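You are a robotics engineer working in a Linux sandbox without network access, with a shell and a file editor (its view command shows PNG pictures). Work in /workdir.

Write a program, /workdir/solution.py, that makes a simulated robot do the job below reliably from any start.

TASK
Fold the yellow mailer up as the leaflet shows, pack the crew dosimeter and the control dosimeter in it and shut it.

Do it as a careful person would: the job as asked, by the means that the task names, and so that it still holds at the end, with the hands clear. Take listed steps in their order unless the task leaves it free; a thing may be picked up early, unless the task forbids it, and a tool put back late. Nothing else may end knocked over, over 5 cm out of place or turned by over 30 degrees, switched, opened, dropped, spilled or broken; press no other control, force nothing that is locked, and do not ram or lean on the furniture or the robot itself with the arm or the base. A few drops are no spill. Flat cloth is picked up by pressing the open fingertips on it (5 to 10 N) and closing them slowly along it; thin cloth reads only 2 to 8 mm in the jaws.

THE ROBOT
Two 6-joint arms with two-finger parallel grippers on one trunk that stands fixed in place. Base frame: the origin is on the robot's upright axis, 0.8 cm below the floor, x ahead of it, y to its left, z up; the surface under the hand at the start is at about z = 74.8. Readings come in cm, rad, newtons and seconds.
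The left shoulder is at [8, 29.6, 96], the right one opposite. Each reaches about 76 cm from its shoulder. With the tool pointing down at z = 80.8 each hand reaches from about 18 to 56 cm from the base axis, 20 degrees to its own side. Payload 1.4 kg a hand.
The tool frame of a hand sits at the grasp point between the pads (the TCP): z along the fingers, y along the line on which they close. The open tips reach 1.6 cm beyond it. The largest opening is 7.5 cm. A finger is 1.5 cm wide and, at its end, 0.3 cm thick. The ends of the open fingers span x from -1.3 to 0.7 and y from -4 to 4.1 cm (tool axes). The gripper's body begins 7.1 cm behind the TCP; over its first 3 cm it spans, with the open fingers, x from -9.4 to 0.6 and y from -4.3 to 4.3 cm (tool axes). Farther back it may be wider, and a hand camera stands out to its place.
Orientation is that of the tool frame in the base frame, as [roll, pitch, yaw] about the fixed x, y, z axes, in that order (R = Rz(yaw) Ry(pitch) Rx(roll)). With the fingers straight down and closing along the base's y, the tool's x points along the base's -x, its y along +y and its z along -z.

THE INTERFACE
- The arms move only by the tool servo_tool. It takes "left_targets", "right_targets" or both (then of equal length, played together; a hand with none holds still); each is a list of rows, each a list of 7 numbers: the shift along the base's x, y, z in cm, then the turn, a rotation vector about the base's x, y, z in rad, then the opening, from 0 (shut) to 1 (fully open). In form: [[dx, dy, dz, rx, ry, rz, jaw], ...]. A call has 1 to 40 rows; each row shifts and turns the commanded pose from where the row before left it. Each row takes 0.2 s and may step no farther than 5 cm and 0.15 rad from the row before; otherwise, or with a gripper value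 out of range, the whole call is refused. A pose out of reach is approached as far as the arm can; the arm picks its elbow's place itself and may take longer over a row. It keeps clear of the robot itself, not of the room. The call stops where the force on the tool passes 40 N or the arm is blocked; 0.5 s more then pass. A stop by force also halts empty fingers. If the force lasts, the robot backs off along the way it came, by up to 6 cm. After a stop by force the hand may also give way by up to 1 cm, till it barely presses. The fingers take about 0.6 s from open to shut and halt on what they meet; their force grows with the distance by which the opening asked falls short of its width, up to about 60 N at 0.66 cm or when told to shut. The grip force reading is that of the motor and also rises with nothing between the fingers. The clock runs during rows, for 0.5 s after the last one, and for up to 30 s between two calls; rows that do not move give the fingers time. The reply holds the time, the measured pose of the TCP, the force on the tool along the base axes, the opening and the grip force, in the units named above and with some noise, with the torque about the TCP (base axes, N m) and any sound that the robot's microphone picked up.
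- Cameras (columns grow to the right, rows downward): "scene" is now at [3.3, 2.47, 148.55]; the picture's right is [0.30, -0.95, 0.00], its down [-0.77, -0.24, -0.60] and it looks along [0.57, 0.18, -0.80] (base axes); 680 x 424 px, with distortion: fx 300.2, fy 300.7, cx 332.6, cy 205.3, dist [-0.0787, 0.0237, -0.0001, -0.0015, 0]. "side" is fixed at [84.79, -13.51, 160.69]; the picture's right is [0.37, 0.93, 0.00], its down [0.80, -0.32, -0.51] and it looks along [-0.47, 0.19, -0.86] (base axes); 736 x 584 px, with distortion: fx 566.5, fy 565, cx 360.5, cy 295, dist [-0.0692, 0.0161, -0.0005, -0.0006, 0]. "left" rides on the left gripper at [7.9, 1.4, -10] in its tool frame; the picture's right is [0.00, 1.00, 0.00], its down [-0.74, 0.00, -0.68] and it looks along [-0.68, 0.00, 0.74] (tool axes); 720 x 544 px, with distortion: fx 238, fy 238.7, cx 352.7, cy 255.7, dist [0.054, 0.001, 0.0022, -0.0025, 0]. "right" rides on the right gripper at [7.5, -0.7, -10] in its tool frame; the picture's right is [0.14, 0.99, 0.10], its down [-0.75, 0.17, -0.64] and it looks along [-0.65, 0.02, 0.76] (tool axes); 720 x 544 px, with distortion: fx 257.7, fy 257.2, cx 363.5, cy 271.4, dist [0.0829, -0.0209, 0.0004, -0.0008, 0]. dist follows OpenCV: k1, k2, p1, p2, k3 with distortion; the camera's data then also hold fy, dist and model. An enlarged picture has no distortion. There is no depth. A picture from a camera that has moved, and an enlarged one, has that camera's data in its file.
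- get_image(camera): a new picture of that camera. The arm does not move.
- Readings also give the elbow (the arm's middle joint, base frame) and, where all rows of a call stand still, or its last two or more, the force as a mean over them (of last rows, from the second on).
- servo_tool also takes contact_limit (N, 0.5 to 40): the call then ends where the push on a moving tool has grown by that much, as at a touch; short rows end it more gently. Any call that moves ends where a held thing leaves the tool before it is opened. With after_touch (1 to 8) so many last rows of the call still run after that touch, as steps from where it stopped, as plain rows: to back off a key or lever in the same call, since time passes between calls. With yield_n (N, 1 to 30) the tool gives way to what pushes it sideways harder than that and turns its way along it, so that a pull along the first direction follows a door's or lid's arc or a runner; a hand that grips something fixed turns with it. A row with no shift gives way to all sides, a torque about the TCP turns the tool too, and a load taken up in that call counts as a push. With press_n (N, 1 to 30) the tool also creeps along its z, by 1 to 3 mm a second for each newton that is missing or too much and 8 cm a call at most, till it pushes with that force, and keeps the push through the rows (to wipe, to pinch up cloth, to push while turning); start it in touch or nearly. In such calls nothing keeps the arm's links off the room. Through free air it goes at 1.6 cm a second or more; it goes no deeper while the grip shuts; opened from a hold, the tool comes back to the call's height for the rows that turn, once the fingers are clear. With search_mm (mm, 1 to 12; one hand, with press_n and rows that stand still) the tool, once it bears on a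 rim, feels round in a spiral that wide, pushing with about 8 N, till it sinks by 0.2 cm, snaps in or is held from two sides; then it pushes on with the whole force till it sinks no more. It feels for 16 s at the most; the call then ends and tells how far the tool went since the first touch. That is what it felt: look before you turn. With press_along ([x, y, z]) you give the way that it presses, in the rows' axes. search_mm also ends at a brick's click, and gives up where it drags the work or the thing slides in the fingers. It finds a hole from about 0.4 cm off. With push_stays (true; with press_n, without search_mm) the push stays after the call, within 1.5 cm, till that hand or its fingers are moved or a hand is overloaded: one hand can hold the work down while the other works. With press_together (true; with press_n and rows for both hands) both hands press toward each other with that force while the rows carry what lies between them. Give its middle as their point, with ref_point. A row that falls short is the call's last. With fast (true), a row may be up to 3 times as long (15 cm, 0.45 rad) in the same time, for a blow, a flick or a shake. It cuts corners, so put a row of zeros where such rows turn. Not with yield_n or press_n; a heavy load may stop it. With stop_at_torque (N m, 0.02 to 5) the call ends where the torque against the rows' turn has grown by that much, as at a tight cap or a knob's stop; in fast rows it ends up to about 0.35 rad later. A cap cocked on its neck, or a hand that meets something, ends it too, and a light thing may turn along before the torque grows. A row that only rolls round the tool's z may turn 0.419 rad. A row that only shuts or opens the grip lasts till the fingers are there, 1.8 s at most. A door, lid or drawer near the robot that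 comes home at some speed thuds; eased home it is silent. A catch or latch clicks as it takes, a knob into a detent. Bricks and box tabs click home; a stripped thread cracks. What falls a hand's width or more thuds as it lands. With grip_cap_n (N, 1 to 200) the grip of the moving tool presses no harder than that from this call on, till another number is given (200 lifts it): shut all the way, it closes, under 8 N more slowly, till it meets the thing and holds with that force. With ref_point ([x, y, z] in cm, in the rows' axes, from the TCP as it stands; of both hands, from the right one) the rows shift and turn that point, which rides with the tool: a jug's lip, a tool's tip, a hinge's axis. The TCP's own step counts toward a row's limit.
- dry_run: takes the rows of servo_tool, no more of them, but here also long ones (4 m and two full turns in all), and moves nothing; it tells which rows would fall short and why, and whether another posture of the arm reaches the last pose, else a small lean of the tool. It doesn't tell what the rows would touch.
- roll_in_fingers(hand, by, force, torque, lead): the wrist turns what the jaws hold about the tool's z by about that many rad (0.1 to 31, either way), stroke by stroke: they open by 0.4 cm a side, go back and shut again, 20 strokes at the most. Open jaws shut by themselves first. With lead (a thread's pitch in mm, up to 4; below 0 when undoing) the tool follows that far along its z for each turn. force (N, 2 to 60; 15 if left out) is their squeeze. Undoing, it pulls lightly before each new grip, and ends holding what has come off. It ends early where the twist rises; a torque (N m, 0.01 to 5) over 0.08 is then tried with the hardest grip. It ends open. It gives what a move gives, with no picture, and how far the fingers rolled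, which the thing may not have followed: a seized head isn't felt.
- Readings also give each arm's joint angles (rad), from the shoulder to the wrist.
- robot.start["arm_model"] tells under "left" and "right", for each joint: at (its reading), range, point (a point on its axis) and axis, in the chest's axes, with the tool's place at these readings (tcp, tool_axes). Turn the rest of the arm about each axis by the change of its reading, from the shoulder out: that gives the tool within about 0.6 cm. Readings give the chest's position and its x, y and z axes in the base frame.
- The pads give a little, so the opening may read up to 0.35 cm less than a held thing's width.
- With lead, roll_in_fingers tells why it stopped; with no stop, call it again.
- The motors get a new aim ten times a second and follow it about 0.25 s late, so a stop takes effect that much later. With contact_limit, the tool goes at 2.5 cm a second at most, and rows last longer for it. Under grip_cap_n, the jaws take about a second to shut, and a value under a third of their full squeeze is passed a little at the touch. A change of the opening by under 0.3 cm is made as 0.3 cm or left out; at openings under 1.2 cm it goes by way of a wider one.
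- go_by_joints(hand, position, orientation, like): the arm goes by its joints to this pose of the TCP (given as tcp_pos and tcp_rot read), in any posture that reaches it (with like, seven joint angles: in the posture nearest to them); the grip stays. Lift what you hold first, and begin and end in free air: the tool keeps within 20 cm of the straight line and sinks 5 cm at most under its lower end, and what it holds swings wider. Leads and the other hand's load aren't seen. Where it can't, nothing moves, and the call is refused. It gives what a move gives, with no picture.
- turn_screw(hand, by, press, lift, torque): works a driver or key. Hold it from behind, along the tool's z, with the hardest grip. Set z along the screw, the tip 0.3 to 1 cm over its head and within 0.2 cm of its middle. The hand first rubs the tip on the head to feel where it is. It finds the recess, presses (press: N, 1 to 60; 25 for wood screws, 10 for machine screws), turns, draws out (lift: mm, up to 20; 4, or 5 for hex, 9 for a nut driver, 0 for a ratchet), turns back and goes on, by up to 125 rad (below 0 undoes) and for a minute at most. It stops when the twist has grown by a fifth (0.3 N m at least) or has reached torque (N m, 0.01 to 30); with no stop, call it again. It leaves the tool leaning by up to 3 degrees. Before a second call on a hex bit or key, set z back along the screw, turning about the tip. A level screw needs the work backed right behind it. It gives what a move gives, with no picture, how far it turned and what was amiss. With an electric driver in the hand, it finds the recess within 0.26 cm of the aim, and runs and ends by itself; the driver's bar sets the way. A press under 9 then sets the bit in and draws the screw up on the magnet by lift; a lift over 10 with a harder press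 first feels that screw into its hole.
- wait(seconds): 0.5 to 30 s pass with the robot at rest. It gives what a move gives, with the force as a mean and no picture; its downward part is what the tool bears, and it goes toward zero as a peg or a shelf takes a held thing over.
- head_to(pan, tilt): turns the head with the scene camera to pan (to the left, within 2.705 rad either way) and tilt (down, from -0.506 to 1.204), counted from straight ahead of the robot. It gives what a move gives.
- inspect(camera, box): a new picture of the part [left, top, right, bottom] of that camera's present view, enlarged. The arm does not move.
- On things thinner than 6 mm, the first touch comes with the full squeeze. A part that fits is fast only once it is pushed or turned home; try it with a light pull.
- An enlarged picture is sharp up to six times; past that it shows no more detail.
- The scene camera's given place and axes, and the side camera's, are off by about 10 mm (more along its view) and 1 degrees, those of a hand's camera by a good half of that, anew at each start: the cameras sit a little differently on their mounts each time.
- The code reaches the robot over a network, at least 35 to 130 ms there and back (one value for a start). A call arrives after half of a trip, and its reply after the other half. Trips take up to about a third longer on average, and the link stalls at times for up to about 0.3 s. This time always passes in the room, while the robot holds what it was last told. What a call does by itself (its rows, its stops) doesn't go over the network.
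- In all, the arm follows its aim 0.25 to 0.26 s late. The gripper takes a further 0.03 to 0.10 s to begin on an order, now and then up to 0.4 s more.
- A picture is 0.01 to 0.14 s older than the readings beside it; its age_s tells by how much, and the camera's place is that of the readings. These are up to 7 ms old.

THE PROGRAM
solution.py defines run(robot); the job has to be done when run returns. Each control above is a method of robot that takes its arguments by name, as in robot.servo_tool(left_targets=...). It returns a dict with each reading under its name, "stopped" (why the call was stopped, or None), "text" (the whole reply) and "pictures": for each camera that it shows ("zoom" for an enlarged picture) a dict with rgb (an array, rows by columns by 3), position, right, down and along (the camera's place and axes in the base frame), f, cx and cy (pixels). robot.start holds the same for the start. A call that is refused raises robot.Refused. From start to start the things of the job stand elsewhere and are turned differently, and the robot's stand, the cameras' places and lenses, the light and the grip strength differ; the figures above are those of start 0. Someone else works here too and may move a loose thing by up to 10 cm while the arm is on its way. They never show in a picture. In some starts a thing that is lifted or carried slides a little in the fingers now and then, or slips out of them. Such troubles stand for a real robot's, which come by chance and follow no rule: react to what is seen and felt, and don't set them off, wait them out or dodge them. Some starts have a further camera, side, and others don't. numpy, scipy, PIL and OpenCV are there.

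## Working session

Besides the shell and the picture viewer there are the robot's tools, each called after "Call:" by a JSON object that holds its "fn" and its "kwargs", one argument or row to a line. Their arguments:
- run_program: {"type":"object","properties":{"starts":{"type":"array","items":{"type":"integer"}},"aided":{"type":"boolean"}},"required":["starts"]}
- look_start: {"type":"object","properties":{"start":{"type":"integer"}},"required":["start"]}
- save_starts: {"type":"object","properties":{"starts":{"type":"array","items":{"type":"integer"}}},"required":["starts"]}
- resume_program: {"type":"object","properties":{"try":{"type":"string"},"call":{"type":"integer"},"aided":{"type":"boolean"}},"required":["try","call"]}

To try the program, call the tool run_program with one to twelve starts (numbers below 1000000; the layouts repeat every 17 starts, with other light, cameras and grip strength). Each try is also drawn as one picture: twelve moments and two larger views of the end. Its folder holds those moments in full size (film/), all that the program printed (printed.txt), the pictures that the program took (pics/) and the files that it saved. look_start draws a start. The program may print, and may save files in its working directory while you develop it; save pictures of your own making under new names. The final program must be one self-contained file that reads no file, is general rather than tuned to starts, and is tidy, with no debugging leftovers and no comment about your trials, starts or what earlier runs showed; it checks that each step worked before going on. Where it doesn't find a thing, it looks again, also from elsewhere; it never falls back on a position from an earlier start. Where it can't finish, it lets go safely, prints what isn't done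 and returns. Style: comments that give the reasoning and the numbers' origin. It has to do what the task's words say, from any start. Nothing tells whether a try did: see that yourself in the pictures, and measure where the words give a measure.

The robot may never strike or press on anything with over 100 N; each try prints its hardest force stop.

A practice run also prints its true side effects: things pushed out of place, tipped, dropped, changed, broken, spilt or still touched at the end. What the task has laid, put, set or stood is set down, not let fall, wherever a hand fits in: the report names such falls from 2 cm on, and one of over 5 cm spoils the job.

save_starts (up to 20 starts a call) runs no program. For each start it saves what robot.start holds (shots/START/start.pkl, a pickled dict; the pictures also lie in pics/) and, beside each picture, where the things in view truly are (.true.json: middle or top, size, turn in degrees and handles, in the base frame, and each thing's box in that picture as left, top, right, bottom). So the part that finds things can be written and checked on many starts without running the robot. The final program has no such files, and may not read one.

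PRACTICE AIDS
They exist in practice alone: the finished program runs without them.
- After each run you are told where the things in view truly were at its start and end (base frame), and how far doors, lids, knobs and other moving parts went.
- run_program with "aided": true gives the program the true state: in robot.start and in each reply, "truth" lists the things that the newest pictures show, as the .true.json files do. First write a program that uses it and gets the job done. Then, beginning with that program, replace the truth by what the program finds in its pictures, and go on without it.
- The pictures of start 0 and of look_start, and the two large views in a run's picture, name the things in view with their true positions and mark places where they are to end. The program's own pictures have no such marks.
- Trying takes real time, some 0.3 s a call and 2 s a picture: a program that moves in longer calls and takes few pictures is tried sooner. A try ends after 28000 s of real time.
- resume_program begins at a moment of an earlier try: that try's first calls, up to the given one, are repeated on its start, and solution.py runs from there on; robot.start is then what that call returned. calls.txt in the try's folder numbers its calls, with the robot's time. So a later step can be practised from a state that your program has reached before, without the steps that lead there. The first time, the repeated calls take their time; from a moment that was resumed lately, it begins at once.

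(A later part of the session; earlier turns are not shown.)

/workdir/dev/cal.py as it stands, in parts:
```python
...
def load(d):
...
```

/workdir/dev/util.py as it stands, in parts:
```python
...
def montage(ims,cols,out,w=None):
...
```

```bash
cd /workdir/dev && sed -n 251,481p job0.py; cat job1.py
```

```text
            frame = Frame(*foot, np.degrees(np.arctan2(s * back[1], s * back[0])))
            lean = np.interp(np.hypot(*back[:2]), (17, 35, 70), (-24, 10, 58))  # close by, away from the robot's body
            return frame.at(s, (0, 0, height + z), lean)._replace(push=push)

        self.rig.move({s: [at(0, 7), at(0, 1.2)]}, speed=18)
        with suppress(Failed):  # it may have been moved meanwhile; the caller looks again in any case
            z = 0.2 + self.bear({s: at(0, 0.2)}, 5)[s][2]
            self.rig.move({s: [at(t, z, 2 * unit(way) - 5 * Z) for t in np.linspace(0.1, 1, 6)]}, speed=7)
        self.rig.move({s: self.lifted(s, 6) + [self.parked(s)]}, speed=18)
        self.rig.settle(s)

    def in_lane(self, box):
        x, y, yaw = self.lane
        return abs(wrap(box['yaw'] - yaw)) < 6 and np.hypot(box['x'] - x, box['y'] - y) < 1.7

    def stroke(self, box):
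        """The next stroke that drags the flat blank toward its lane: its states, and each fingertip's path."""
        (L, W, H), miss = self.sizes, wrap(self.lane[2] - box['yaw'])
        spots = np.array([(x, y, 0) for x in range(-18, 19, 2) for y in range(-10, 26, 2)
                          if (abs(x) < L / 2 - 2.5 and 2.5 - W / 2 - H < y < 1.5 * W + H - 1)
                          or (abs(y) < W / 2 - 2 and abs(x) < L / 2 + H)])

        def underway(gone, turned):
            """The blank after that share of its way, turned by that angle about its back crease."""
            first, last, now = (rot(Z, box['yaw'] + angle)[:2, 1] * W / 2 for angle in (0, miss, turned))
            x, y = (1 - gone) * (first + [box['x'], box['y']]) + gone * (last + self.lane[:2]) - now
            return {**box, 'x': x, 'y': y, 'yaw': box['yaw'] + turned}

        def plan(gone, most):
            states = [underway(t * gone, t * miss / np.ceil(abs(miss) / most + 0.01)) for t in np.linspace(0, 1, 7)]
            paths = np.array([spots @ rot(Z, state['yaw']).T + [state[k] for k in 'xyz'] for state in states])
            # The best pair of spots stays on the table and within reach, with room between the hands.
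            on_table = paths[..., 0] - max(33, self.free(-15, 15)[0] + 2)
            left, right = (np.minimum(on_table, 47 - np.linalg.norm((paths - shoulder(s))[..., :2], axis=2)).min(0)
                           for s in SIDES)
            apart = (paths[:, :, None, 1] - paths[:, None, :, 1]).min(0)
            margin = np.minimum(np.minimum.outer(left, right), 0.7 * (apart - 14))
            best = np.unravel_index(margin.argmax(), margin.shape)
            return min(margin.max(), 0), states, {s: paths[:, i] for s, i in zip(SIDES, best)}

        return max((plan(gone, most) for most in (60, 35, 20) for gone in (1, 0.6, 0.3)), key=lambda p: p[0])[1:]

    def make_room(self):
        """Chooses where to work, and slides the dosimeters out of the way of card and hands."""
        box = self.look(PLACE)

        def cost(place):
            # Both hands reach best 39 ahead. The floor has to lie on the table, and the hands need 11 behind it.
            x, y = place
            return (max(0, self.free(y - 8, y + 8)[0] + box['W'] / 2 + 1 - x) + 0.3 * abs(x - 39) + 0.15 * abs(y)
                    + max(0, x + box['W'] / 2 + 11 - self.free(y - 22, y + 22)[1]))

        self.home = min(product(range(37, 47), range(-6, 7)), key=cost)
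        lanes = {s: (max(35, self.free(10 * s, -30 * s)[0] + 5), 4 * s, 90 + 90 * s) for s in SIDES}
        s = min(SIDES, key=lambda s: abs(wrap(lanes[s][2] - box['yaw'])) + 15 * lanes[s][0])
        self.lane, self.lid_side = lanes[s], s
        states = [box]
        while not self.in_lane(states[-1]) and len(states) < 70:
            states += self.stroke(states[-1])[0]
        rings = [ring for state in states for ring in corners(state).values()]
        # Where the palms come down near the table: at the blank's ends, and later at both side flaps.
        for x, left, right in (self.lane[0], 26 * s, -39 * s), (self.home[0], self.home[1] + 32, self.home[1] - 32):
            rings.append([(x - 5, left), (x + 10, left), (x + 10, right), (x - 5, right)])
        rings.append([self.home + 21 * np.array([cosd(a), sind(a)]) for a in range(0, 360, 15)])
        clear = depth_in(drawn(rings) == 0) - 5.5  # half of a dosimeter's diagonal
        reach = np.hypot(PLAN[..., 0] - 6, abs(PLAN[..., 1]) - 30)
        spots = PLAN[(clear > 2) & (depth_in(self.table) > 7) & (reach > 26) & (reach < 62)]
        for name in 'crew', 'control':
            for tries_left in range(4, -1, -1):
                brick = self.dosimeter(name)
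                if clear[cell(brick.foot)] > 0:
                    break
                require(tries_left and len(spots), f'the {name} dosimeter is in the way')
                self.shove(brick.foot, spots[np.linalg.norm(spots - brick.foot[:2], axis=1).argmin()])
            spots = spots[np.linalg.norm(spots - brick.foot[:2], axis=1) > 11]

    def slide(self):
        """Drags the blank into its lane with a fingertip of each hand."""
        def at(s, i, z, force=0):
            # The card's friction on the table is 0.4 of the push.
            push = force * (0.4 * unit(tips[s][i] - tips[s][i - 1]) - Z)
            return Frame(*tips[s][i]).at(s, z * Z, 10, 10)._replace(push=push)

        rig, box = self.rig, self.look(PLACE)
        for _ in range(9):
            if self.in_lane(box):
                return
            states, tips = self.stroke(box)
            rig.move({s: [at(s, 0, 7), at(s, 0, 1.2)] for s in SIDES}, speed=20)
            shifts = self.bear({s: at(s, 0, 0.2) for s in SIDES}, 5)
            rig.move({s: [moved(at(s, i, 0.2, 5), shifts[s]) for i in range(1, 7)] for s in SIDES}, speed=7)
            rig.move({s: moved(rig.aim[s], rig.lag(s) * [1, 1, 0]) for s in SIDES}, speed=4)  # the soft arms trail
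            rig.move({s: self.lifted(s, 5) + [self.aside(s)] for s in SIDES}, speed=18, hold=0.2)
            box = self.look(PLACE, states[-1])
        raise Failed('the blank does not slide into place')

    # ------------------------------------------------------------ front and back wall
    # The blank lies with its lid toward hand s. Flat card gives no grip, and a fresh crease is too stiff to start
    # by a short flap's edge. So the long lid end is started first, and then levers the front wall off the table.

    def start_lid(self):
        """Pins the back wall and pushes a fingertip up along the tuck flap's edge, till that stays off the table."""
        rig, (_, W, H), s = self.rig, self.sizes, self.lid_side

        def edge(a):
            return polar(W / 2 + H, 0, W - 0.2, a) + (H - 0.55) * outward(1.4 * a) - 0.1 * Z

        def at(shift, push=0 * Z, a=0):
            # The finger stays square to the card, within the angle of friction, so that the edge does not slip off.
            return frame.at(s, edge(a) + shift, max(lean - 1.05 * a, -32), push=push)

        self.pin(-s, self.frame(90 * s), -W / 2 - 1.5, 12, 25, over=4)
        for lean, top in (-5, 27), (-8, 31), (-2, 35), (-6, 35):
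            frame = self.frame(90 * s)
            self.expect(['lid'], 4, (0, 4, 8))
            rig.move({s: [at(1.2 * X + 4 * Z), at(1.2 * X + 1.2 * Z)]}, speed=15)
            rig.move({s: [at(1.2 * X, -3 * Z), at(-0.8 * X, (-3, 0, -3)), at(-0.8 * X, (-5, 0, -2.5))]}, speed=4)
            touch = frame.place(s, rig.tip(s)) - edge(0)
            rig.move({s: [at(touch, 1.5 * Z - (4 if a else 5) * outward(a), a) for a in np.linspace(0, top, 10)]}, speed=8)
            rig.move({s: [at(touch + X + Z, a=top), self.aside(s)]}, hold=0.2)
            box = self.look(PLACE)
            if corners(box)['tuck'][:, 2].max() > box['z'] + 0.9:
                return rig.move({-s: self.lifted(-s, 2)})
        raise Failed('the edge of the tuck flap does not come up')

    def raise_back(self):
        """Takes the tuck flap and pulls the back wall up by it, while the other hand pins the floor."""
        rig, (_, W, H), s = self.rig, self.sizes, self.lid_side
        frame = self.frame(90 * s)

        def at(beyond, a, lean, gap=0, push=0 * Z):
            return frame.at(s, polar(W / 2, 0, 2 * H + W - 0.75 + beyond, a), lean, gap=gap, finger=-1, push=push)

        def pull(a, force=0):
            return reachable(s, [at(-3.2, a, np.clip(88 - a, low, 58), 0, force * outward(a)) for low in (12, 18, 24)])

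        self.pin(-s, frame, 0.5, 14, 35, over=2)
        u, _, z = frame.place(s, corners(self.box)['tuck'].mean(0))
        under = max(0, np.degrees(np.arctan2(z, u - W / 2)) - 7)
        rig.move({s: [at(3, under + 8, 55, 3), at(2, under + 2.5, 55, 3)]})
        if not under:
            # A finger that is pushed tip first over the table jams. So it feels for the table and goes in just above.
            rig.move({s: at(1.2, 0, 55, 3, -2 * Z)}, speed=4, hold=0.2)
            skim = (frame.place(s, rig.tip(s))[2] - 1.5 * sind(55) + 0.3) * Z
            rig.move({s: [moved(at(beyond, 0, 55, 3), skim) for beyond in (1.8, -1.6)]}, speed=5)
        steps = [(-2, max(under, 7), 58, 3), (-2.4, max(under + 3, 15), 60, 3), (-3.2, max(under + 6, 24), 60, 2)]
        self.expect(['back'], 38, (0, 19, 38))
        self.expect(['tilt'], 32, (0, 32))
        self.expect(['lid', 'tuck'], 10, [10])
        rig.move({s: [at(*step) for step in steps]}, speed=8)
        self.pinch(s, pull(steps[-1][1] + 1), 30, 'tuck flap')
        rig.move({s: [pull(a, 3) for a in range(35, 96, 10) if a > under]}, hold=2)
        # The crease keeps some 40 degrees, so lowering the lid again tips the floor up like a seesaw.
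        rig.move({s: [pull(a) for a in (90, 80, 70, 60)]})
        rig.move({-s: self.lifted(-s, 2) + [frame.at(-s, (W / 2 + H + 4, 3, 4), 45), self.aside(-s)]})
        rig.move({s: [pull(a) for a in (50, 40, 30, 20, 11)]}, speed=10, hold=0.4)
        require(self.look(PLACE)['tilt'] > 15, 'the front wall does not come off the table')

    def grip_wall(self, angle, tilt=0, out=2.3, gap=0):
        """The jaws on the front wall from beyond its edge, with the wall and the floor at these angles to the table."""
        s, W = -self.lid_side, self.box['W']
        place = polar(-W / 2, 3, W, tilt) + out * outward(angle)
        return self.frame(-90 * s).at(s, place, min(90 - angle, 57), gap=gap, push=-2 * Z * (tilt == 0))

    def take_wall(self):
        s, tilt = -self.lid_side, self.box['tilt']
        angle = tilt + self.box['front']
        self.rig.move({s: [self.grip_wall(angle, tilt, out, 5) for out in (self.box['H'] + 4, 2.3)]})
        self.pinch(s, self.grip_wall(angle, tilt), 30, 'front wall')
        self.holder = s, 'wall'

    def fold_walls(self):
        """Takes the front wall and folds both walls well past upright, as they will spring back."""
        rig, (_, W, H), s = self.rig, self.sizes, self.lid_side
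        front = self.grip_wall

        def back(a, lean, force=2, r=H + 1.5):
            return self.frame(90 * s).at(s, polar(W / 2, 3, r, a, 0.3), lean, push=force * outward(a + 90))

        box = self.look(PLACE)
        if box['front'] + box['tilt'] < 25:
            if box['back'] + box['lid'] < 4:
                self.start_lid()
            self.raise_back()
        self.take_wall()
        if self.holds(s):
            free = rig.aim[s]._replace(gap=2)
            rig.move({s: [free, moved(free, self.frame(90 * s).axes @ (7 * s, 0, 2.8))]}, speed=8)
        tilt = self.box['tilt']
        self.expect(['front'], 88, (0, 30, 60, 88))
        self.expect(['back'], 85, (40, 62, 85))
        self.expect(['tilt'], 0, (0, 32))
        self.expect(['lid', 'tuck'], 6, [6])
        if tilt > 10:
            rig.move({-s: [front(tilt + 12, 0.7 * tilt), front(52, 0.4 * tilt), front(65, 3)]}, speed=8)
        del self.unsure['tilt']
        rig.move({-s: [front(a) for a in range(80, 123, 7) if leeway(-s, front(a)) > 0.1]}, speed=8)
        rig.move({-s: front(98)}, speed=8)
        require(self.holds(-s), 'the front wall has slipped from the jaws')
        under_lid = [back(18, 62, 0, 2 * H + W - 4.5), back(32, 62, 0, H + 6.5), back(55, 62, 0, H + 3)]
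        rig.move({s: under_lid + [back(75, 60, 1.5)]}, speed=8)
        bowing = [front(a) for a in (90, 72, 60, 50, 40)]  # out of the lid's way
        rig.move({s: [back(90, 55), back(110, 45), back(130, 38)], -s: bowing}, speed=7)
        rig.move({s: [back(145, 32), back(158, 30, 3)]}, speed=6)
        rig.wait(SET)
        easing = [back(a, lean, 0) for a, lean in ((155, 32), (140, 36), (120, 42), (100, 50), (80, 50))]
        rig.move({s: easing + [back(35, 45, 0, 12), self.aside(s)]}, speed=10)
        rig.move({-s: [front(a) for a in (55, 75, 90)]}, speed=8, hold=0.2)
        require(self.look(PLACE)['back'] > 70, 'the back wall does not stay up')

    def turn_round(self):
        """Turns the mailer by its front wall till that faces the robot, or as far as the wrist goes."""
        if not self.holder:
            self.expect(['front'], 58, (45, 58, 70, 85))
            self.look(STANDING)
            self.take_wall()
        rig, s, box = self.rig, -self.lid_side, self.box
        grip, origin, whole = self.eased(s), self.frame().origin, wrap(-90 - box['yaw'])

        def at(t, angle):
            R = rot(Z, t * angle)
            return Aim(origin + R @ (grip.pos - origin) + [*t * (self.home - origin[:2]), 0.5], R @ grip.rot)

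        angle = max((a for a in np.linspace(0, whole, 51) if not a or leeway(s, at(1, a)) > 0.12), key=abs)
        rig.move({s: [at(t, angle) for t in np.linspace(0, 1, 7)]}, speed=10)
        free = rig.aim[s]._replace(gap=5)
        rig.move({s: [free, moved(free, 6 * Z), self.aside(s)]}, hold=0.2)
        self.holder = None
        expected = dict(x=self.home[0], y=self.home[1], yaw=box['yaw'] + angle, front=58)
        box = self.look(dict(STANDING, front=10, back=3), expected)
        require(abs(wrap(box['yaw'] + 90)) < 35, 'the mailer has not turned with the hand')
    # ------------------------------------------------------------ ears and side walls
    # The light mailer slides at any touch, so one hand holds its front wall while the other folds.

    def grip_front(self, s, gap=0, up=0, out=0, push=0):
        """Hand s across the front wall, leaning out of the other arm's way till its fingers just clear the side wall.

        A wall whose top leans out holds its ears higher, so there the jaws come more steeply as long as they are open.
        """
        L, W, H = self.sizes
        place = (L / 2 - 4.9, -W / 2 - 0.05 - out, H - 2.4 + up)
        return self.frame().at(s, place, 51 - 1.3 * gap * out, 1, -90, gap, push=-push * Z)

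    def take_front(self, s):
        """Pinches the front wall, sets it upright and brings the mailer square before the robot."""
        if self.holder == (s, 'front') and self.holds(s):
            return
        self.let_go()
        if not any(map(self.locked, SIDES)):
            self.expect(['front'], 60, range(50, 91, 10))
        rig, box = self.rig, self.look(STANDING)
        out = (box['H'] - 1.5) * cosd(box['front'])
        rig.move({s: [self.grip_front(s, 5, up, out) for up in (5, 0.3)]})
        closing = [self.grip_front(s, 5 * k, 0.3, out * (0.4 + 0.6 * k)) for k in np.linspace(1, 0, 6)]
        self.pinch(s, closing, FULL_GRIP, 'front wall')
        self.holder, up = (s, 'front'), rig.pose(s).pos[2] - self.grip_front(s).pos[2]
        box.update(x=self.home[0], y=self.home[1], yaw=-90, front=89)
        rig.move({s: self.grip_front(s, up=up, push=2)}, speed=5, hold=0.4)
        box = self.look(STANDING)
        require(np.hypot(box['x'] - self.home[0], box['y'] - self.home[1]) < 3, 'the mailer has not come along')

    def fold_back_ear(self, s):
        rig, (L, W, _), frame = self.rig, self.sizes, self.frame()

        def at(a, r=0.46 * W - 1.6, behind=0):
            # Low on the ear, or the push would fold the back wall instead; but not so low as to slip under it.
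            z, pitch, spin = (np.interp(a, (20, 75, 160), marks) for marks in ((1.2, 2.3, 1.8), (25, 25, 36), (15, 15, 30)))
            u, v = r * cosd(a) + 0.4 * sind(a), r * sind(a) - 0.6 * cosd(a)  # beside the ear by half a fingertip
            return frame.at(s, (L / 2 - 0.22 + u, W / 2 + behind - v, z + 0.15 * behind), 46, pitch, spin)

        self.expect([('back ear', s)], 88, range(-8, 90, 12))
        rig.move({s: [moved(at(0, 10), 3 * Z), at(0, 8, 2.7), at(0, behind=2.7)]})
        rig.move({s: [at(a) for a in range(4, 165, 20)]}, speed=6)
        rig.wait(SET)
        rig.move({s: [at(a) for a in (140, 115, 90)] + [at(35, 7)]}, speed=8)

    def fold_front_ear(self, s):
        rig, (L, W, H), frame = self.rig, self.sizes, self.frame()

        def at(a, r=3.2, z=H - 2.6):
            u, v = r * cosd(a) + 0.6 * sind(a), r * sind(a) - 0.4 * cosd(a)
            return frame.at(s, (L / 2 - 0.22 + u, v - W / 2, z), 36, -5, -90)

        self.expect([('front ear', s)], 88, range(-8, 90, 12))
        rig.move({s: [at(25, 10, 4), at(-15, 8.5), at(-30, 4)]})
        rig.move({s: [at(a) for a in range(0, 169, 24)]}, speed=6, hold=3)
        rig.move({s: [at(a) for a in (140, 115, 90)] + [at(35, 8), self.aside(s)]}, speed=10, hold=0.2)

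    def fold_ears(self, s):
        """Sweeps a fingertip round each ear's crease till the ear lies nearly on its wall."""
        self.take_front(-s)
        self.fold_back_ear(s)
        self.fold_front_ear(s)
        box = self.look(STANDING)
        require(min(box['back ear', s], box['front ear', s]) > 65, f'a {HAND[s]} ear does not stay folded')

    def under_side(self, s, r, angle):
        """A fingertip under the side flap, r from its crease."""
        lean, pitch = (np.interp(angle, (25, 92), ends) for ends in ((50, 40), (20, 32)))
        return self.frame().at(s, polar(self.box['L'] / 2, -1, r, angle, 0.3), lean, pitch)

    def over_side(self, s, a, lean, gap=None, force=2, up=0):
        """The inner fingertip on the inner wall, when that is rolled over by the angle a; the outer one behind the wall."""
        L, _, H = self.sizes
        r = H - 1.8
        place = (L / 2 - 0.3 - r * sind(a) + 0.3 * cosd(a), -1, H + 0.2 + r * cosd(a) + 0.15 * sind(a) + up)
        gap = gap or (r * sind(a) + 0.8) / cosd(lean)
        return self.frame().at(s, place, lean, 32, gap=gap, finger=1, push=-force * outward(a))

    def raise_side(self, s):
        """Lifts the mailer by its front wall, gets a finger under the side flap and stands that up."""
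        self.take_front(-s)
        if self.box['top', s] > 12 and self.box['outer', s] < 15:  # bent but not raised: an ear stands out over it
            self.fold_front_ear(s)
        rig, held, end = self.rig, self.rig.aim[-s], 2 * self.box['H'] + 0.4
        self.expect([('outer', s)], 45, range(0, 80, 10))
        rig.move({-s: moved(held, 4.5 * Z + 0.7 * X), s: self.under_side(s, end + 3, 9)})
        rig.move({s: [self.under_side(s, end + 2, 5), self.under_side(s, end - 2, 8)]}, speed=6)
        rig.move({-s: held, s: self.under_side(s, end - 2, 22)}, speed=6)
        require(self.holds(-s), 'the front wall has slipped from the jaws')
        rig.move({s: [self.under_side(s, end - 2, a) for a in (40, 60, 78, 92)]}, speed=8, hold=4)
        easing = [self.under_side(s, end + beyond, a) for beyond, a in ((-2, 70), (-2, 40), (3, 30))]
        rig.move({s: easing + [self.aside(s)]}, speed=8, hold=0.2)
        box = self.look({**STANDING, ('top', s): 10}, {('top', s): 5})
        require(box['outer', s] > 28, f'the {HAND[s]} side flap does not stay up')

    def lean_lid(self, s):
        """Pinches a wing and bends the lid back on the back wall, so that the wings clear the side flaps.

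        The wall is left upright: if it leans back, its ears stand higher than the side walls that are to roll over them.
        """
        rig, (L, W, H), box = self.rig, self.sizes, self.box

        def at(back, lid, out=0, gap=0):
            frame = self.frame().swung((0, W / 2, 0), back - 90).swung((0, W / 2, H), lid)
            return frame.at(s, (L / 2 + out, W / 2, H + 0.4 * W + 0.3 * out), 58, 0, -90, gap)

        rig.move({s: [at(box['back'], box['lid'], out, 5) for out in (H + 3, 0)]})
        self.pinch(s, at(box['back'], box['lid']), FULL_GRIP, 'wing')
        rig.move({s: [at(98, 0), at(104, -28)]}, speed=4, hold=1.6)  # the wall stops at 92, and the arms give the rest
        rig.move({s: at(97, -10)}, speed=4, hold=0.4)
        free = rig.aim[s]._replace(gap=5)
        rig.move({s: [free, at(95, -10, H + 3, 5), self.aside(s)]}, hold=0.2)
        box = self.look(STANDING, dict(back=88, lid=-6))
        require(box['back'] > 82 and self.closed < 3, 'the lid does not lean back from an upright wall')

    def curl_flap(self, s):
        """With the outer finger behind the wall, the inner one rolls the flap over it and down."""
        rig, H = self.rig, self.box['H']
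        if self.box['top', s] + self.box['inner', s] < 45:
            rig.move({s: [self.under_side(s, 2 * H + beyond, 25) for beyond in (4, -1.6)]})
            rig.move({s: [self.under_side(s, 2 * H - 1.6, a) for a in (40, 60, 78, 92)]}, speed=8)
            require(np.linalg.norm(rig.lag(s)) < 1.5, f'the {HAND[s]} side flap catches on something')
            start = [self.over_side(s, 10, 35, 4), self.over_side(s, 30, 30, 5.5)]
        else:  # rolled before, it has stayed curled
            start = [moved(self.over_side(s, 55, 25, 5.8), -s * out * Y) for out in (2 * H + 2, H)]
        self.expect([('outer', s)], 45, (45, 60, 75, 90))
        self.expect([('top', s), ('inner', s)], 45, (5, 45, 90))
        tipping = [self.over_side(s, 55, 25, 5.8), self.over_side(s, 80, 22, 5.6)]
        rig.move({s: start + tipping}, speed=5, grip_cap_n=FULL_GRIP)
        rolling = [self.over_side(s, a, lean, force=force) for a, lean, force in ((100, 15, 2), (120, 7, 2), (140, 0, 0))]
        rig.move({s: rolling}, speed=4)
        require(np.linalg.norm(rig.lag(s)) < 1.8, f'the {HAND[s]} inner wall catches on something')

    def locked(self, s):
        """Whether both of a side's tabs have clicked into their slots."""
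        return s in self.heard and self.rig.clicks >= self.heard[s] + 2

    def seat_tabs(self, s):
        """Pinches the double wall and rocks it, as its tabs scrape on the floor short of their slots.

        Leaned inward and then straightened, it lifts them over the floor; leaned inward again and pressed, it drives them in.
        """
        rig, (L, _, H) = self.rig, self.sizes

        def at(lean, force):
            return self.frame().at(s, (L / 2 - 0.3, -1, 2.8), lean, 32, push=-force * Z)

        for inward in -8, -11, -14:
            rig.move({s: self.over_side(s, 156, inward, force=0, up=0.7)}, speed=4)
            rig.move({s: at(inward, 0)}, speed=4, hold=1.6, grip_cap_n=20)
            for lean in -3, 2, 7:
                if lean < 7 or rig.reading(s).gap > 0.9:  # the double wall is 0.6 thick
                    rig.move({s: at(lean, 2)}, speed=4, hold=0.4)
            for lean, force in (-6, 7), (-12, 7), (-17, 7), (-15, 11):
                if not self.locked(s):
                    rig.move({s: at(lean, force)}, speed=4, hold=0.4)
            if self.locked(s):
                break
        rig.move({s: at(-4, 6)}, speed=4)
        free = self.eased(s)._replace(gap=2.5)
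        rig.move({s: [self.eased(s), free, moved(free, 4 * Z - 1.5 * X), self.aside(s)]}, hold=0.2)

    def roll_side(self, s):
        """Rolls the inner wall over the ears and locks it."""
        self.heard.setdefault(s, self.rig.clicks)
        if not self.locked(s):
            self.take_front(-s)
            if not self.locked(-s):  # once a side is locked, it keeps the back wall upright
                self.lean_lid(s)
            self.curl_flap(s)
            self.seat_tabs(s)
        require(self.locked(s), f'the {HAND[s]} tabs are not in their slots')
        self.expect([('outer', s)], 90, (45, 60, 75, 90))
        self.expect([('top', s), ('inner', s)], 90, [90])
        require(self.look(STANDING)['outer', s] > 78, f'the {HAND[s]} wall does not stand')
```

```bash
cd /workdir/dev && cat l3.sh sm.sh vl.py ed.py lib.py; for s in 67 79; do sed -n '/== leave/,$p' ../runs/085_start$s/log.txt | cut -c1-170 | head -30; done
```

```text
#!/bin/bash
/workdir/dev/l.sh "$1" "$2" "$3" "$4" 400 | sed -E 's/ [lr]([fb]e|O|T|I)=(8[5-9]|9[0-6])//g; s/ [FB]=(8[7-9]|9[0-1])//g; s/ 7[2-5]\.[0-9]\]/]/g' | cut -c1-${5:-220}
#!/bin/bash
# sm.sh run : retries and oddities
for d in /workdir/runs/$1*; do echo "# $(basename $d)"; grep -E "RETRY|leant|thud|IK!|stops so far" $d/log.txt | cut -c1-130 | awk '!s[$2]++' | head -6; done
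from lib import *
def overlay(v,st,col=(255,0,0),img=None):
    im=v.rgb.copy() if img is None else img
    if img is None: im[v.hidden>0]=im[v.hidden>0]//2+np.array([0,0,60],np.uint8)
    for ring in corners(st).values():
        cv2.polylines(im,[np.round(v.project(ring)[0]).astype('i4')],True,col,1)
    return im
if __name__=='__main__':
    ims=[]
    for run,idx in (('068_start43',1),('068_start41',0),('068_start41',1)):
        Ls=[l for l in pickle.load(open(f'/workdir/runs/{run}/looks.pkl','rb')) if l['tag'].startswith('view_lid')]
        l=Ls[idx]
        for d in l['views']:
            v=mkview(d); ims.append(overlay(v,l['after']))
        print(run,idx,l['before']['lid'],l['before']['tuck'],l['after']['lid'],l['after']['tuck'])
        for a in range(-10,91,10): print(a,[mkview(d).overlap({**l['before'],'lid':a}) for d in l['views']],end='; ')
        print()
    montage(ims,2,'/tmp/a.png',600)
def sub(f,a,b):
    s=open(f).read(); assert s.count(a)==1,(f,a,s.count(a)); open(f,'w').write(s.replace(a,b))
def span(f,a,b,new):
    s=open(f).read(); i=s.index(a); j=s.index(b,i) if b else len(s); open(f,'w').write(s[:i]+new+s[j:])
import glob as _g, os as _o, sys
sys.path.insert(0,'/workdir/dev')
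from util import *
open('/tmp/all.py','w').write('\n'.join(open('/workdir/dev/'+_f).read() for _f in ['core.py','see.py','eyes.py']+sorted(_o.path.basename(f) for f in _g.glob('/workdir/dev/job[0-8].py'))))
exec(compile(open('/tmp/all.py').read(),'/tmp/all.py','exec'))
np.set_printoptions(precision=2,suppress=True,linewidth=200)
def mkview(d):
    v=View.__new__(View); vars(v).update(d); v.rgb=cv2.imdecode(d['rgb'],-1); v.hidden=cv2.imdecode(d['hidden'],-1)
    red, green, blue = np.moveaxis(cv2.GaussianBlur(v.rgb.astype('f4'), (0, 0), 0.8), 2, 0)
    v.yellow = (np.minimum(red, green) - blue) / (np.minimum(red, green) + 15)
    return v
== leave
737 leave:2 l e[0.2 -0.0 -0.2] F[0 0 -1] r e[0.2 -0.0 -0.2] F[-0 1 -1] :: [38.4 0.1 73.5] -90/0 lfe=90 lO=90 lT=87 rfe=90 rT=90
   LOOK leave:4 [303 308] [38.1 0.3 73.6] -90/0 F=88 B=89 lid=91 tuck=90 lfe=88 lbe=90 lO=90 lT=90 lI=90 lW=94 rfe=88 rbe=90 rO=90 rT=90 rI=90 rW=96   TRUE [38.4 0.1 73.5
741 shove:12 l e[0.2 -0.2 0.2] F[-2 1 0] :: [38.4 0.1 73.5] -90/0 F=89 B=90 lid=92 tuck=88 lfe=90 lO=90 lT=87 lI=92 lW=93 rT=90 rI=90 rW=93
743 bear:5 l e[-0.5 0.7 -0.5] F[-0 1 6] :: [38.4 0.1 73.5] -90/0 F=89 B=90 lid=92 tuck=88 lfe=90 lbe=90 lO=90 lT=87 lI=92 lW=93 rT=90 rW=93
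745 shove:15 l e[0.2 0.8 -0.5] F[-1 -0 2] :: [42.1 0.0 73.5] -94/0 F=89 B=90 lid=92 tuck=88 lfe=90 lbe=90 lO=90 lT=87 lI=92 lW=93 rT=90 rW=93
750 shove:16 l e[0.1 -0.2 0.0] F[-2 -1 -1] :: [42.1 0.0 73.5] -94/0 
   LOOK leave:4 [0 0] [38.1 0.3 73.6] -90/0 F=88 B=89 lid=91 tuck=90 lfe=88 lbe=90 lO=90 lT=90 lI=90 lW=94 rfe=88 rbe=90 rO=90 rT=90 rI=90 rW=96   TRUE [42.1 0.0 73.5] -9
RETRY the mailer does not look as it should
754 withdraw:6 l e[-0.1 0.0 0.1] F[-1 0 0] :: [42.1 0.0 73.5] -94/0 F=89 B=90 lid=92 tuck=88 lfe=90 lbe=90 lO=90 lT=87 lI=92 lW=93
759 withdraw:6 r e[0.0 -0.3 0.1] F[-2 1 -1] :: [42.1 0.0 73.5] -94/0 lfe=90 lbe=90 lO=90 lT=87 lI=92 lW=93 rfe=90 rbe=90 rO=90 rT=90 rI=90 rW=93
762 leave:2 l e[0.1 -0.1 -0.1] F[2 -0 1] r e[0.1 0.1 -0.3] F[0 -0 -0] :: [42.1 0.0 73.5] -94/0 
   LOOK leave:4 [0 0] [38.1 0.3 73.6] -90/0 F=88 B=89 lid=91 tuck=90 lfe=88 lbe=90 lO=90 lT=90 lI=90 lW=94 rfe=88 rbe=90 rO=90 rT=90 rI=90 rW=96   TRUE [42.1 0.0 73.5] -9
RETRY the mailer does not look as it should
766 withdraw:6 l e[-0.1 0.1 0.0] F[-2 -0 -1] :: [42.1 0.0 73.5] -94/0 F=89 B=90 lid=92 tuck=88 lfe=90 lbe=90 lO=90 lT=87 lI=92 lW=93
770 withdraw:6 r e[-0.0 -0.2 0.3] F[1 0 1] :: [42.1 0.0 73.5] -94/0 lfe=90 lbe=90 lO=90 lT=87 lI=92 lW=93 rfe=90 rbe=90 rO=90 rT=90 rI=90 rW=93
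773 leave:2 l e[0.2 -0.4 -0.2] F[0 0 -0] r e[0.3 -0.0 -0.2] F[1 -0 0] :: [42.1 0.0 73.5] -94/0 
   LOOK leave:4 [0 0] [38.1 0.3 73.6] -90/0 F=88 B=89 lid=91 tuck=90 lfe=88 lbe=90 lO=90 lT=90 lI=90 lW=94 rfe=88 rbe=90 rO=90 rT=90 rI=90 rW=96   TRUE [42.1 0.0 73.5] -9
RETRY the mailer does not look as it should
778 withdraw:6 l e[-0.1 -0.1 0.1] F[0 0 0] :: [42.1 0.0 73.5] -94/0 F=89 B=90 lid=92 tuck=88 lfe=90 lbe=90 lO=90 lT=87 lI=92 lW=93
782 withdraw:6 r e[-0.1 -0.1 0.2] F[-2 1 1] :: [42.1 0.0 73.5] -94/0 lfe=90 lbe=90 lO=90 lT=87 lI=92 lW=93 rfe=90 rbe=90 rO=90 rT=90 rI=90 rW=93
FAILED the mailer does not look as it should
== leave
716 leave:2 l e[-0.1 -0.2 -0.1] F[1 -1 -1] r e[-0.1 0.2 -0.5] F[-0 2 -1] :: [41.6 0.9 73.1] -87/0 
   LOOK leave:4 [292 304] [41.1 0.3 73.2] -88/0 F=88 B=89 lid=91 tuck=90 lfe=88 lbe=91 lO=90 lT=90 lI=90 lW=95 rfe=88 rbe=94 rO=90 rT=90 rI=90 rW=101   TRUE [41.6 0.9 73.
720 shove:12 l e[-0.1 -0.4 0.4] F[-1 0 1] :: [41.6 0.9 73.1] -87/0 F=89 B=91 lid=92 tuck=88 lfe=90 lO=90 lT=87 lI=93 lW=93 rT=93 rI=86 rW=97
723 bear:5 l e[-1.0 0.7 -0.5] F[-2 0 4] :: [41.6 0.9 73.1] -87/0 F=89 B=91 lid=92 tuck=88 lfe=90 lbe=90 lO=90 lT=87 lI=93 lW=93 rT=93 rW=97
725 shove:15 l e[-0.1 0.6 -0.5] F[-2 1 2] :: [45.9 0.6 73.1] -92/0 F=89 B=91 lid=92 tuck=88 lfe=90 lbe=90 lO=90 lT=87 lI=93 lW=93 rT=93 rW=97
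729 shove:16 l e[-0.1 -0.2 0.0] F[-0 -1 0] :: [45.9 0.6 73.1] -92/0 
   LOOK leave:4 [0 0] [41.1 0.3 73.2] -88/0 F=88 B=89 lid=91 tuck=90 lfe=88 lbe=91 lO=90 lT=90 lI=90 lW=95 rfe=88 rbe=94 rO=90 rT=90 rI=90 rW=101   TRUE [45.9 0.6 73.1] -
RETRY the mailer does not look as it should
734 withdraw:6 l e[-0.2 0.1 0.1] F[-2 -0 0] :: [45.9 0.6 73.1] -92/0 F=89 B=91 lid=92 tuck=88 lfe=90 lbe=90 lO=90 lT=87 lI=93 lW=93
738 withdraw:6 r e[-0.1 -0.0 -0.1] F[-0 -1 2] :: [45.9 0.6 73.1] -92/0 lfe=90 lbe=90 lO=90 lT=87 lI=93 lW=93 rfe=90 rbe=90 rO=90 rT=93 rI=86 rW=97
741 leave:2 l e[0.1 -0.1 -0.2] F[1 -0 -1] r e[-0.0 0.2 -0.2] F[0 0 -0] :: [45.9 0.6 73.1] -92/0 
   LOOK leave:4 [0 0] [41.1 0.3 73.2] -88/0 F=88 B=89 lid=91 tuck=90 lfe=88 lbe=91 lO=90 lT=90 lI=90 lW=95 rfe=88 rbe=94 rO=90 rT=90 rI=90 rW=101   TRUE [45.9 0.6 73.1] -
RETRY the mailer does not look as it should
746 withdraw:6 l e[0.0 0.0 0.1] F[0 0 1] :: [45.9 0.6 73.1] -92/0 F=89 B=91 lid=92 tuck=88 lfe=90 lbe=90 lO=90 lT=87 lI=93 lW=93
750 withdraw:6 r e[-0.2 -0.1 0.1] F[0 -0 0] :: [45.9 0.6 73.1] -92/0 lfe=90 lbe=90 lO=90 lT=87 lI=93 lW=93 rfe=90 rbe=90 rO=90 rT=93 rI=86 rW=97
753 leave:2 l e[0.1 -0.1 -0.1] F[0 -0 0] r e[0.0 0.1 -0.2] F[1 0 1] :: [45.9 0.6 73.1] -92/0 
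   LOOK leave:4 [0 0] [41.1 0.3 73.2] -88/0 F=88 B=89 lid=91 tuck=90 lfe=88 lbe=91 lO=90 lT=90 lI=90 lW=95 rfe=88 rbe=94 rO=90 rT=90 rI=90 rW=101   TRUE [45.9 0.6 73.1] -
RETRY the mailer does not look as it should
757 withdraw:6 l e[-0.1 0.0 0.1] F[-1 0 -0] :: [45.9 0.6 73.1] -92/0 F=89 B=91 lid=92 tuck=88 lfe=90 lbe=90 lO=90 lT=87 lI=93 lW=93
762 withdraw:6 r e[-0.1 -0.1 0.2] F[0 -0 -0] :: [45.9 0.6 73.1] -92/0 lfe=90 lbe=90 lO=90 lT=87 lI=93 lW=93 rfe=90 rbe=90 rO=90 rT=93 rI=86 rW=97
FAILED the mailer does not look as it should
```

```bash
cd /workdir/dev && ls ../runs/085_start67/pics | tail -24; cat util.py; sed -n '/== packcontrol/,/== fold_wings/p' ../runs/085_start76/log.txt | cut -c1-90 | grep -v LOOK | head -70
```

```text
420_scene.json
420_scene.png
421_zoom.json
421_zoom.png
422_zoom.json
422_zoom.png
428_zoom.json
428_zoom.png
429_scene.json
429_scene.png
430_zoom.json
430_zoom.png
431_zoom.json
431_zoom.png
437_zoom.json
437_zoom.png
438_scene.json
438_scene.png
439_zoom.json
439_zoom.png
440_zoom.json
440_zoom.png
445_zoom.json
445_zoom.png
import numpy as np, json, glob, cv2, pickle, sys, os
from PIL import Image
def loadpic(f):
    d=json.load(open(f.replace('.png','.json')))
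    for k in ('position','right','down','along','dist'):
        if k in d: d[k]=np.array(d[k],float)
    d['rgb']=np.array(Image.open(f).convert('RGB')); return d
def proj(c,P):
    d=np.atleast_2d(P)-c['position']; z=d@c['along']; x=d@c['right']/z; y=d@c['down']/z
    k1,k2,p1,p2,k3=c.get('dist',np.zeros(5)); r2=x*x+y*y; g=1+k1*r2+k2*r2**2+k3*r2**3
    return np.c_[c['cx']+c['f']*(x*g+2*p1*x*y+p2*(r2+2*x*x)),c['cy']+c.get('fy',c['f'])*(y*g+p1*(r2+2*y*y)+2*p2*x*y)]
def montage(ims,cols,out,w=None):
    w=w or max(i.shape[1] for i in ims)
    ims=[cv2.resize(i,(w,int(i.shape[0]*w/i.shape[1])),interpolation=cv2.INTER_AREA) for i in ims]
    rows=[]
    for a in range(0,len(ims),cols):
        h=max(i.shape[0] for i in ims[a:a+cols]); R=np.zeros((h,w*cols,3),np.uint8)
        for k,i in enumerate(ims[a:a+cols]): R[:i.shape[0],k*w:k*w+w]=i
        rows.append(R)
    Image.fromarray(np.vstack(rows)).save(out)
== packcontrol
506 shove:12 r e[-0.1 0.0 -0.0] F[-1 -1 1] :: [42.3 -0.1 74.8] -90/0 B=89 lid=3 lbe=90 lI=
509 bear:5 r e[-0.4 -0.1 -0.4] F[-2 -1 5] :: [42.3 -0.1 74.8] -90/0 B=89 lid=3 lbe=90 lI=9
512 shove:15 r e[0.1 -0.3 -0.4] F[2 1 5] :: [42.3 -0.1 74.8] -90/0 F=89 B=89 lid=3 lbe=90 
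516 shove:16 r e[0.4 -0.0 -0.1] F[1 -1 1] :: [42.3 -0.1 74.8] -90/0 lfe=90
522 shove:12 r e[-0.3 -0.1 -0.0] F[-2 -0 1] :: [42.3 -0.1 74.8] -90/0 F=89 B=89 lid=3 lbe=
524 bear:5 r e[-0.5 -0.1 -0.4] F[-2 0 4] :: [42.3 -0.1 74.8] -90/0 F=89 B=89 lid=3 lbe=90 
528 shove:15 r e[-1.7 -0.2 -2.0] F[2 0 2] :: [42.3 -0.1 74.8] -90/0 F=89 B=89 lid=3 lbe=90
532 shove:16 r e[0.0 0.1 -0.4] F[0 0 -2] :: [42.3 -0.1 74.8] -90/0 lfe=90
537 shove:12 r e[-0.2 -0.3 -0.1] F[-2 -0 1] :: [42.3 -0.1 74.8] -90/0 F=89 B=89 lid=3 lbe=
540 bear:5 r e[-0.5 -0.1 -0.4] F[-1 0 4] :: [42.3 -0.1 74.8] -90/0 F=89 B=89 lid=3 lbe=90 
544 shove:15 r e[-1.6 -0.2 -2.0] F[2 0 2] :: [42.3 -0.1 74.8] -90/0 F=89 B=89 lid=3 lbe=90
548 shove:16 r e[0.1 0.1 -0.4] F[0 -0 2] :: [42.3 -0.1 74.8] -90/0 lfe=90
553 shove:12 r e[-0.1 0.0 0.0] F[-1 -1 1] :: [42.3 -0.1 74.8] -90/0 F=89 B=89 lid=3 lbe=90
556 bear:5 r e[-0.4 -0.2 -0.4] F[1 1 4] :: [42.3 -0.1 74.8] -90/0 F=89 B=89 lid=3 lbe=90 r
560 shove:15 r e[-1.5 -0.2 -1.9] F[4 -1 1] :: [42.3 -0.1 74.8] -90/0 F=89 B=89 lid=3 lbe=9
564 shove:16 r e[0.3 -0.0 -0.4] F[2 -1 -1] :: [42.3 -0.1 74.8] -90/0 lfe=90
570 shove:12 r e[-0.3 -0.1 0.1] F[-1 0 1] :: [42.3 -0.1 74.8] -90/0 F=89 B=89 lid=3 lbe=90
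572 bear:5 r e[-0.5 -0.2 -0.4] F[0 1 4] :: [42.3 -0.1 74.8] -90/0 F=89 B=89 lid=3 lbe=90 r
576 shove:15 r e[-1.7 -0.2 -1.9] F[2 -0 1] :: [42.3 -0.1 74.8] -90/0 F=89 B=89 lid=3 lbe=9
580 shove:16 r e[0.2 -0.1 -0.1] F[1 -1 0] :: [42.3 -0.1 74.8] -90/0 lfe=90
586 shove:12 r e[-0.1 -0.0 0.3] F[-2 -0 0] :: [42.3 -0.1 74.8] -90/0 F=89 B=89 lid=3 lbe=9
588 bear:5 r e[-0.5 -0.2 -0.4] F[-2 -0 5] :: [42.3 -0.1 74.8] -90/0 F=89 B=89 lid=3 lbe=90
592 shove:15 r e[-1.6 -0.1 -1.9] F[3 -2 2] :: [42.3 -0.1 74.8] -90/0 F=89 B=89 lid=3 lbe=9
596 shove:16 r e[0.1 0.0 -0.1] F[2 -1 0] :: [42.3 -0.1 74.8] -90/0 lfe=90
601 shove:12 r e[-0.1 0.1 0.0] F[-3 -0 1] :: [42.3 -0.1 74.8] -90/0 F=89 B=89 lid=3 lbe=90
604 bear:5 r e[-0.6 -0.1 -0.4] F[-1 -1 4] :: [42.3 -0.1 74.8] -90/0 F=89 B=89 lid=3 lbe=90
607 shove:15 r e[-1.6 -0.2 -1.9] F[2 -0 2] :: [42.3 -0.1 74.8] -90/0 F=89 B=89 lid=3 lbe=9
611 shove:16 r e[0.2 0.1 -0.1] F[0 1 -0] :: [42.3 -0.1 74.8] -90/0 lfe=90
RETRY the control dosimeter does not get into the box
615 withdraw:6 l e[-0.2 -0.1 -0.0] F[2 0 0] g1.3 :: [42.3 -0.1 74.8] -90/0 F=89 B=89 lid=3
619 withdraw:6 r e[-0.2 -0.1 0.1] F[-1 0 0] g1.22 :: [42.3 -0.1 74.8] -90/0 lfe=90 lbe=90 
624 shove:12 r e[-0.1 -0.0 0.2] F[-3 -0 2] :: [42.3 -0.1 74.8] -90/0 B=89 lfe=90 lbe=90 lO
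626 bear:5 r e[-0.4 -0.2 -0.4] F[-1 -0 4] :: [42.3 -0.1 74.8] -90/0 B=89 lfe=90 lbe=90 lO=
629 shove:15 r e[-1.5 -0.2 -1.9] F[2 0 2] :: [42.3 -0.1 74.8] -90/0 B=89 lid=3 lfe=90 lO=9
633 shove:16 r e[0.1 0.0 -0.1] F[0 -0 -0] :: [42.3 -0.1 74.8] -90/0 F=89 B=89 lid=3 lfe=90
639 shove:12 r e[-0.1 0.0 0.1] F[-1 1 1] :: [42.3 -0.1 74.8] -90/0 B=89 lfe=90 lbe=90 lO=9
641 bear:5 r e[-0.5 -0.1 -0.4] F[0 0 4] :: [42.3 -0.1 74.8] -90/0 B=89 lfe=90 lbe=90 lO=90
644 shove:15 r e[-1.4 -0.1 -1.9] F[2 -0 2] :: [42.3 -0.1 74.8] -90/0 B=89 lid=3 lfe=90 lO=
648 shove:16 r e[0.1 0.2 -0.2] F[1 -0 0] :: [42.3 -0.1 74.8] -90/0 F=89 B=89 lid=3 lfe=90 
654 shove:12 r e[-0.2 -0.2 -0.0] F[-1 -0 1] :: [42.3 -0.1 74.8] -90/0 B=89 lfe=90 lbe=90 l
656 bear:5 r e[-0.4 -0.2 -0.4] F[-0 0 5] :: [42.3 -0.1 74.8] -90/0 B=89 lfe=90 lbe=90 lO=9
659 shove:15 r e[-0.3 0.0 -0.4] F[2 -0 4] :: [42.3 -0.1 74.8] -90/0 B=89 lid=3 lfe=90 lO=9
663 shove:16 r e[0.3 -0.1 0.0] F[0 -1 -0] :: [42.3 -0.1 74.8] -90/0 F=89 B=89 lid=3 lfe=90
668 shove:12 r e[-0.0 -0.1 0.2] F[-2 -0 1] :: [42.3 -0.1 74.8] -90/0 B=89 lid=3 lfe=90 lO=
671 bear:5 r e[-0.8 -0.2 -0.4] F[-1 0 5] :: [42.3 -0.1 74.8] -90/0 B=89 lid=3 lfe=90 lO=90
672 shove:15 r e[-0.2 0.1 -0.5] F[1 -1 4] :: [42.3 -0.1 74.8] -90/0 F=89 B=89 lid=3 lfe=90
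676 shove:16 r e[0.3 -0.1 -0.1] F[1 -0 0] :: [42.3 -0.1 74.8] -90/0 F=89 B=89 lid=3 lfe=90
681 carry:17 r e[0.1 -0.1 0.3] F[-1 0 0] g7.49 :: [42.3 -0.1 74.8] -90/0 B=89 lid=3 lfe=90
683 carry:21 r e[0.1 -0.2 0.4] F[0 -0 -0] g7.49 :: [42.3 -0.1 74.8] -90/0 B=89 lid=3 lfe=9
687 carry:22 r e[0.0 -0.1 0.1] F[-1 0 2] g4.73 :: [42.3 -0.1 74.8] -90/0 B=89 lid=3 lfe=90
690 carry:26 r e[-0.3 -0.1 -0.3] F[2 1 -2] g4.73 :: [42.3 -0.1 74.8] -90/0 F=89 B=89 lid=3
694 carry:29 r e[-0.1 -0.1 -0.1] F[-1 -1 -0] g4.73 :: [42.3 -0.1 74.8] -90/0 F=89 B=89 lid
696 set_down:1 r e[-0.2 0.1 0.3] F[-0 -1 0] g4.73 :: [42.3 -0.1 74.8] -90/0 F=89 B=89 lid=
698 set_down:3 r e[-0.1 0.1 0.0] F[0 1 0] g5.64 :: [42.3 -0.1 74.8] -90/0 F=89 B=89 lid=3 
699 set_down:4 r e[-0.2 -0.1 -0.5] F[-0 -0 -1] g5.64 :: [42.3 -0.1 74.8] -90/0 F=89 B=89 l
702 carry:32 r e[-0.1 0.0 -0.2] F[0 1 0] g0.65 :: [42.3 -0.1 74.8] -90/0 F=89 B=89 lid=3 l
705 carry:36 r e[-0.0 0.1 -0.1] F[-0 1 -0] :: [42.3 -0.1 74.8] -90/0 F=89 B=89 lid=3 lfe=9
   cpu 5.5 box [42.3 0.5 74.5] -89/0 F=87 B=88 lid=7 tuck=-2 lfe=88 lbe=99 lO=90 lT=90 lI=
== fold_wings
```

```bash
cd /workdir/dev && cat > q.py <<'E'
from lib import *
H=pickle.load(open('../runs/085_start76/hist.pkl','rb'))
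for h in H:
    if 500<h['t']<690:
        d=[t for t in h['truth'] or [] if 'control' in t['name']]
        p=h['pose'][1]; tip=p[1]+1.6*p[2][:,2]
        if d and not h['tag'].startswith(('shove:12',)): print(round(h['t']),h['tag'],d[0]['centre'],d[0]['yaw'],d[0].get('tilt'),tip)
print(d)
ims=[np.array(Image.open(f'../runs/085_start67/pics/{n}.png').convert('RGB')) for n in ('428_zoom','429_scene','430_zoom')]
montage(ims,3,'/tmp/a.png',500)
E
python3 q.py
```

```text
500 carry:36 [71.0, -13.6, 75.5] -82.0 0 [ 32.05 -35.85  88.44]
509 bear:5 [71.0, -13.6, 75.5] -82.0 0 [ 71.38 -13.04  76.06]
512 shove:15 [71.6, -26.4, 75.5] -93.0 0 [ 72.13 -26.37  76.13]
516 shove:16 [71.6, -26.4, 75.5] -93.0 0 [ 24.36 -48.03  93.89]
524 bear:5 [71.6, -26.4, 75.5] -93.0 0 [ 72.11 -26.18  76.06]
528 shove:15 [71.4, -26.4, 75.5] -94.0 0 [ 52.15 -26.22  74.5 ]
532 shove:16 [71.4, -26.4, 75.5] -94.0 0 [ 24.02 -47.93  93.63]
540 bear:5 [71.4, -26.4, 75.5] -94.0 0 [ 71.97 -26.16  76.06]
544 shove:15 [71.4, -26.4, 75.5] -94.0 0 [ 52.33 -26.25  74.5 ]
548 shove:16 [71.4, -26.4, 75.5] -94.0 0 [ 24.09 -47.9   93.64]
556 bear:5 [71.4, -26.4, 75.5] -94.0 0 [ 72.   -26.23  76.08]
560 shove:15 [71.2, -26.4, 75.5] -94.0 0 [ 52.35 -26.22  74.53]
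564 shove:16 [71.2, -26.4, 75.5] -94.0 0 [ 24.26 -48.03  93.6 ]
572 bear:5 [71.2, -26.4, 75.5] -94.0 0 [ 71.72 -26.25  76.09]
576 shove:15 [70.8, -26.4, 75.5] -94.0 0 [ 54.17 -26.22  74.54]
580 shove:16 [70.8, -26.4, 75.5] -94.0 0 [ 24.23 -48.09  93.91]
588 bear:5 [70.8, -26.4, 75.5] -94.0 0 [ 71.28 -26.23  76.08]
592 shove:15 [70.6, -26.4, 75.5] -94.0 0 [ 54.28 -26.15  74.52]
596 shove:16 [70.6, -26.4, 75.5] -94.0 0 [ 24.08 -47.94  93.94]
604 bear:5 [70.6, -26.4, 75.5] -94.0 0 [ 70.96 -26.13  76.07]
607 shove:15 [70.2, -26.4, 75.5] -95.0 0 [ 54.34 -26.24  74.51]
611 shove:16 [70.2, -26.4, 75.5] -95.0 0 [ 24.24 -47.86  93.94]
615 withdraw:6 [70.2, -26.4, 75.5] -95.0 0 [ 24.19 -47.97  93.94]
619 withdraw:6 [70.2, -26.4, 75.5] -95.0 0 [ 31.76 -36.08  88.57]
626 bear:5 [70.2, -26.4, 75.5] -95.0 0 [ 70.82 -26.24  76.07]
629 shove:15 [69.9, -26.3, 75.5] -95.0 0 [ 54.37 -26.23  74.51]
633 shove:16 [69.9, -26.3, 75.5] -95.0 0 [ 24.12 -47.96  93.92]
641 bear:5 [69.9, -26.3, 75.5] -95.0 0 [ 70.35 -26.16  76.09]
644 shove:15 [69.5, -26.3, 75.5] -95.0 0 [ 54.51 -26.15  74.51]
648 shove:16 [69.5, -26.3, 75.5] -95.0 0 [ 24.07 -47.8   93.84]
656 bear:5 [69.5, -26.3, 75.5] -95.0 0 [ 69.99 -26.22  76.06]
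659 shove:15 [57.4, -25.9, 75.5] -94.0 1 [ 55.68 -25.97  76.06]
663 shove:16 [57.4, -25.9, 75.5] -94.0 0 [ 24.27 -48.07  94.01]
671 bear:5 [57.5, -25.8, 75.5] -94.0 0 [ 57.25 -25.93  76.07]
672 shove:15 [54.1, -25.8, 75.5] -94.0 0 [ 53.77 -25.93  76.04]
676 shove:16 [54.1, -25.8, 75.5] -94.0 0 [ 24.26 -48.06  93.9 ]
681 carry:17 [54.1, -25.8, 75.5] -94.0 0 [ 54.77 -27.08  81.51]
683 carry:21 [54.1, -25.8, 75.5] -94.0 0 [ 54.7  -26.92  75.65]
687 carry:22 [54.2, -25.8, 75.5] -93.0 0 [ 54.57 -26.88  75.32]
[{'name': 'control dosimeter', 'centre': [54.2, -25.8, 75.5], 'size': [8.5, 4.8, 1.7], 'yaw': -93.0, 'tilt': 0, 'foot_top_z': [74.7, 76.4]}]
```

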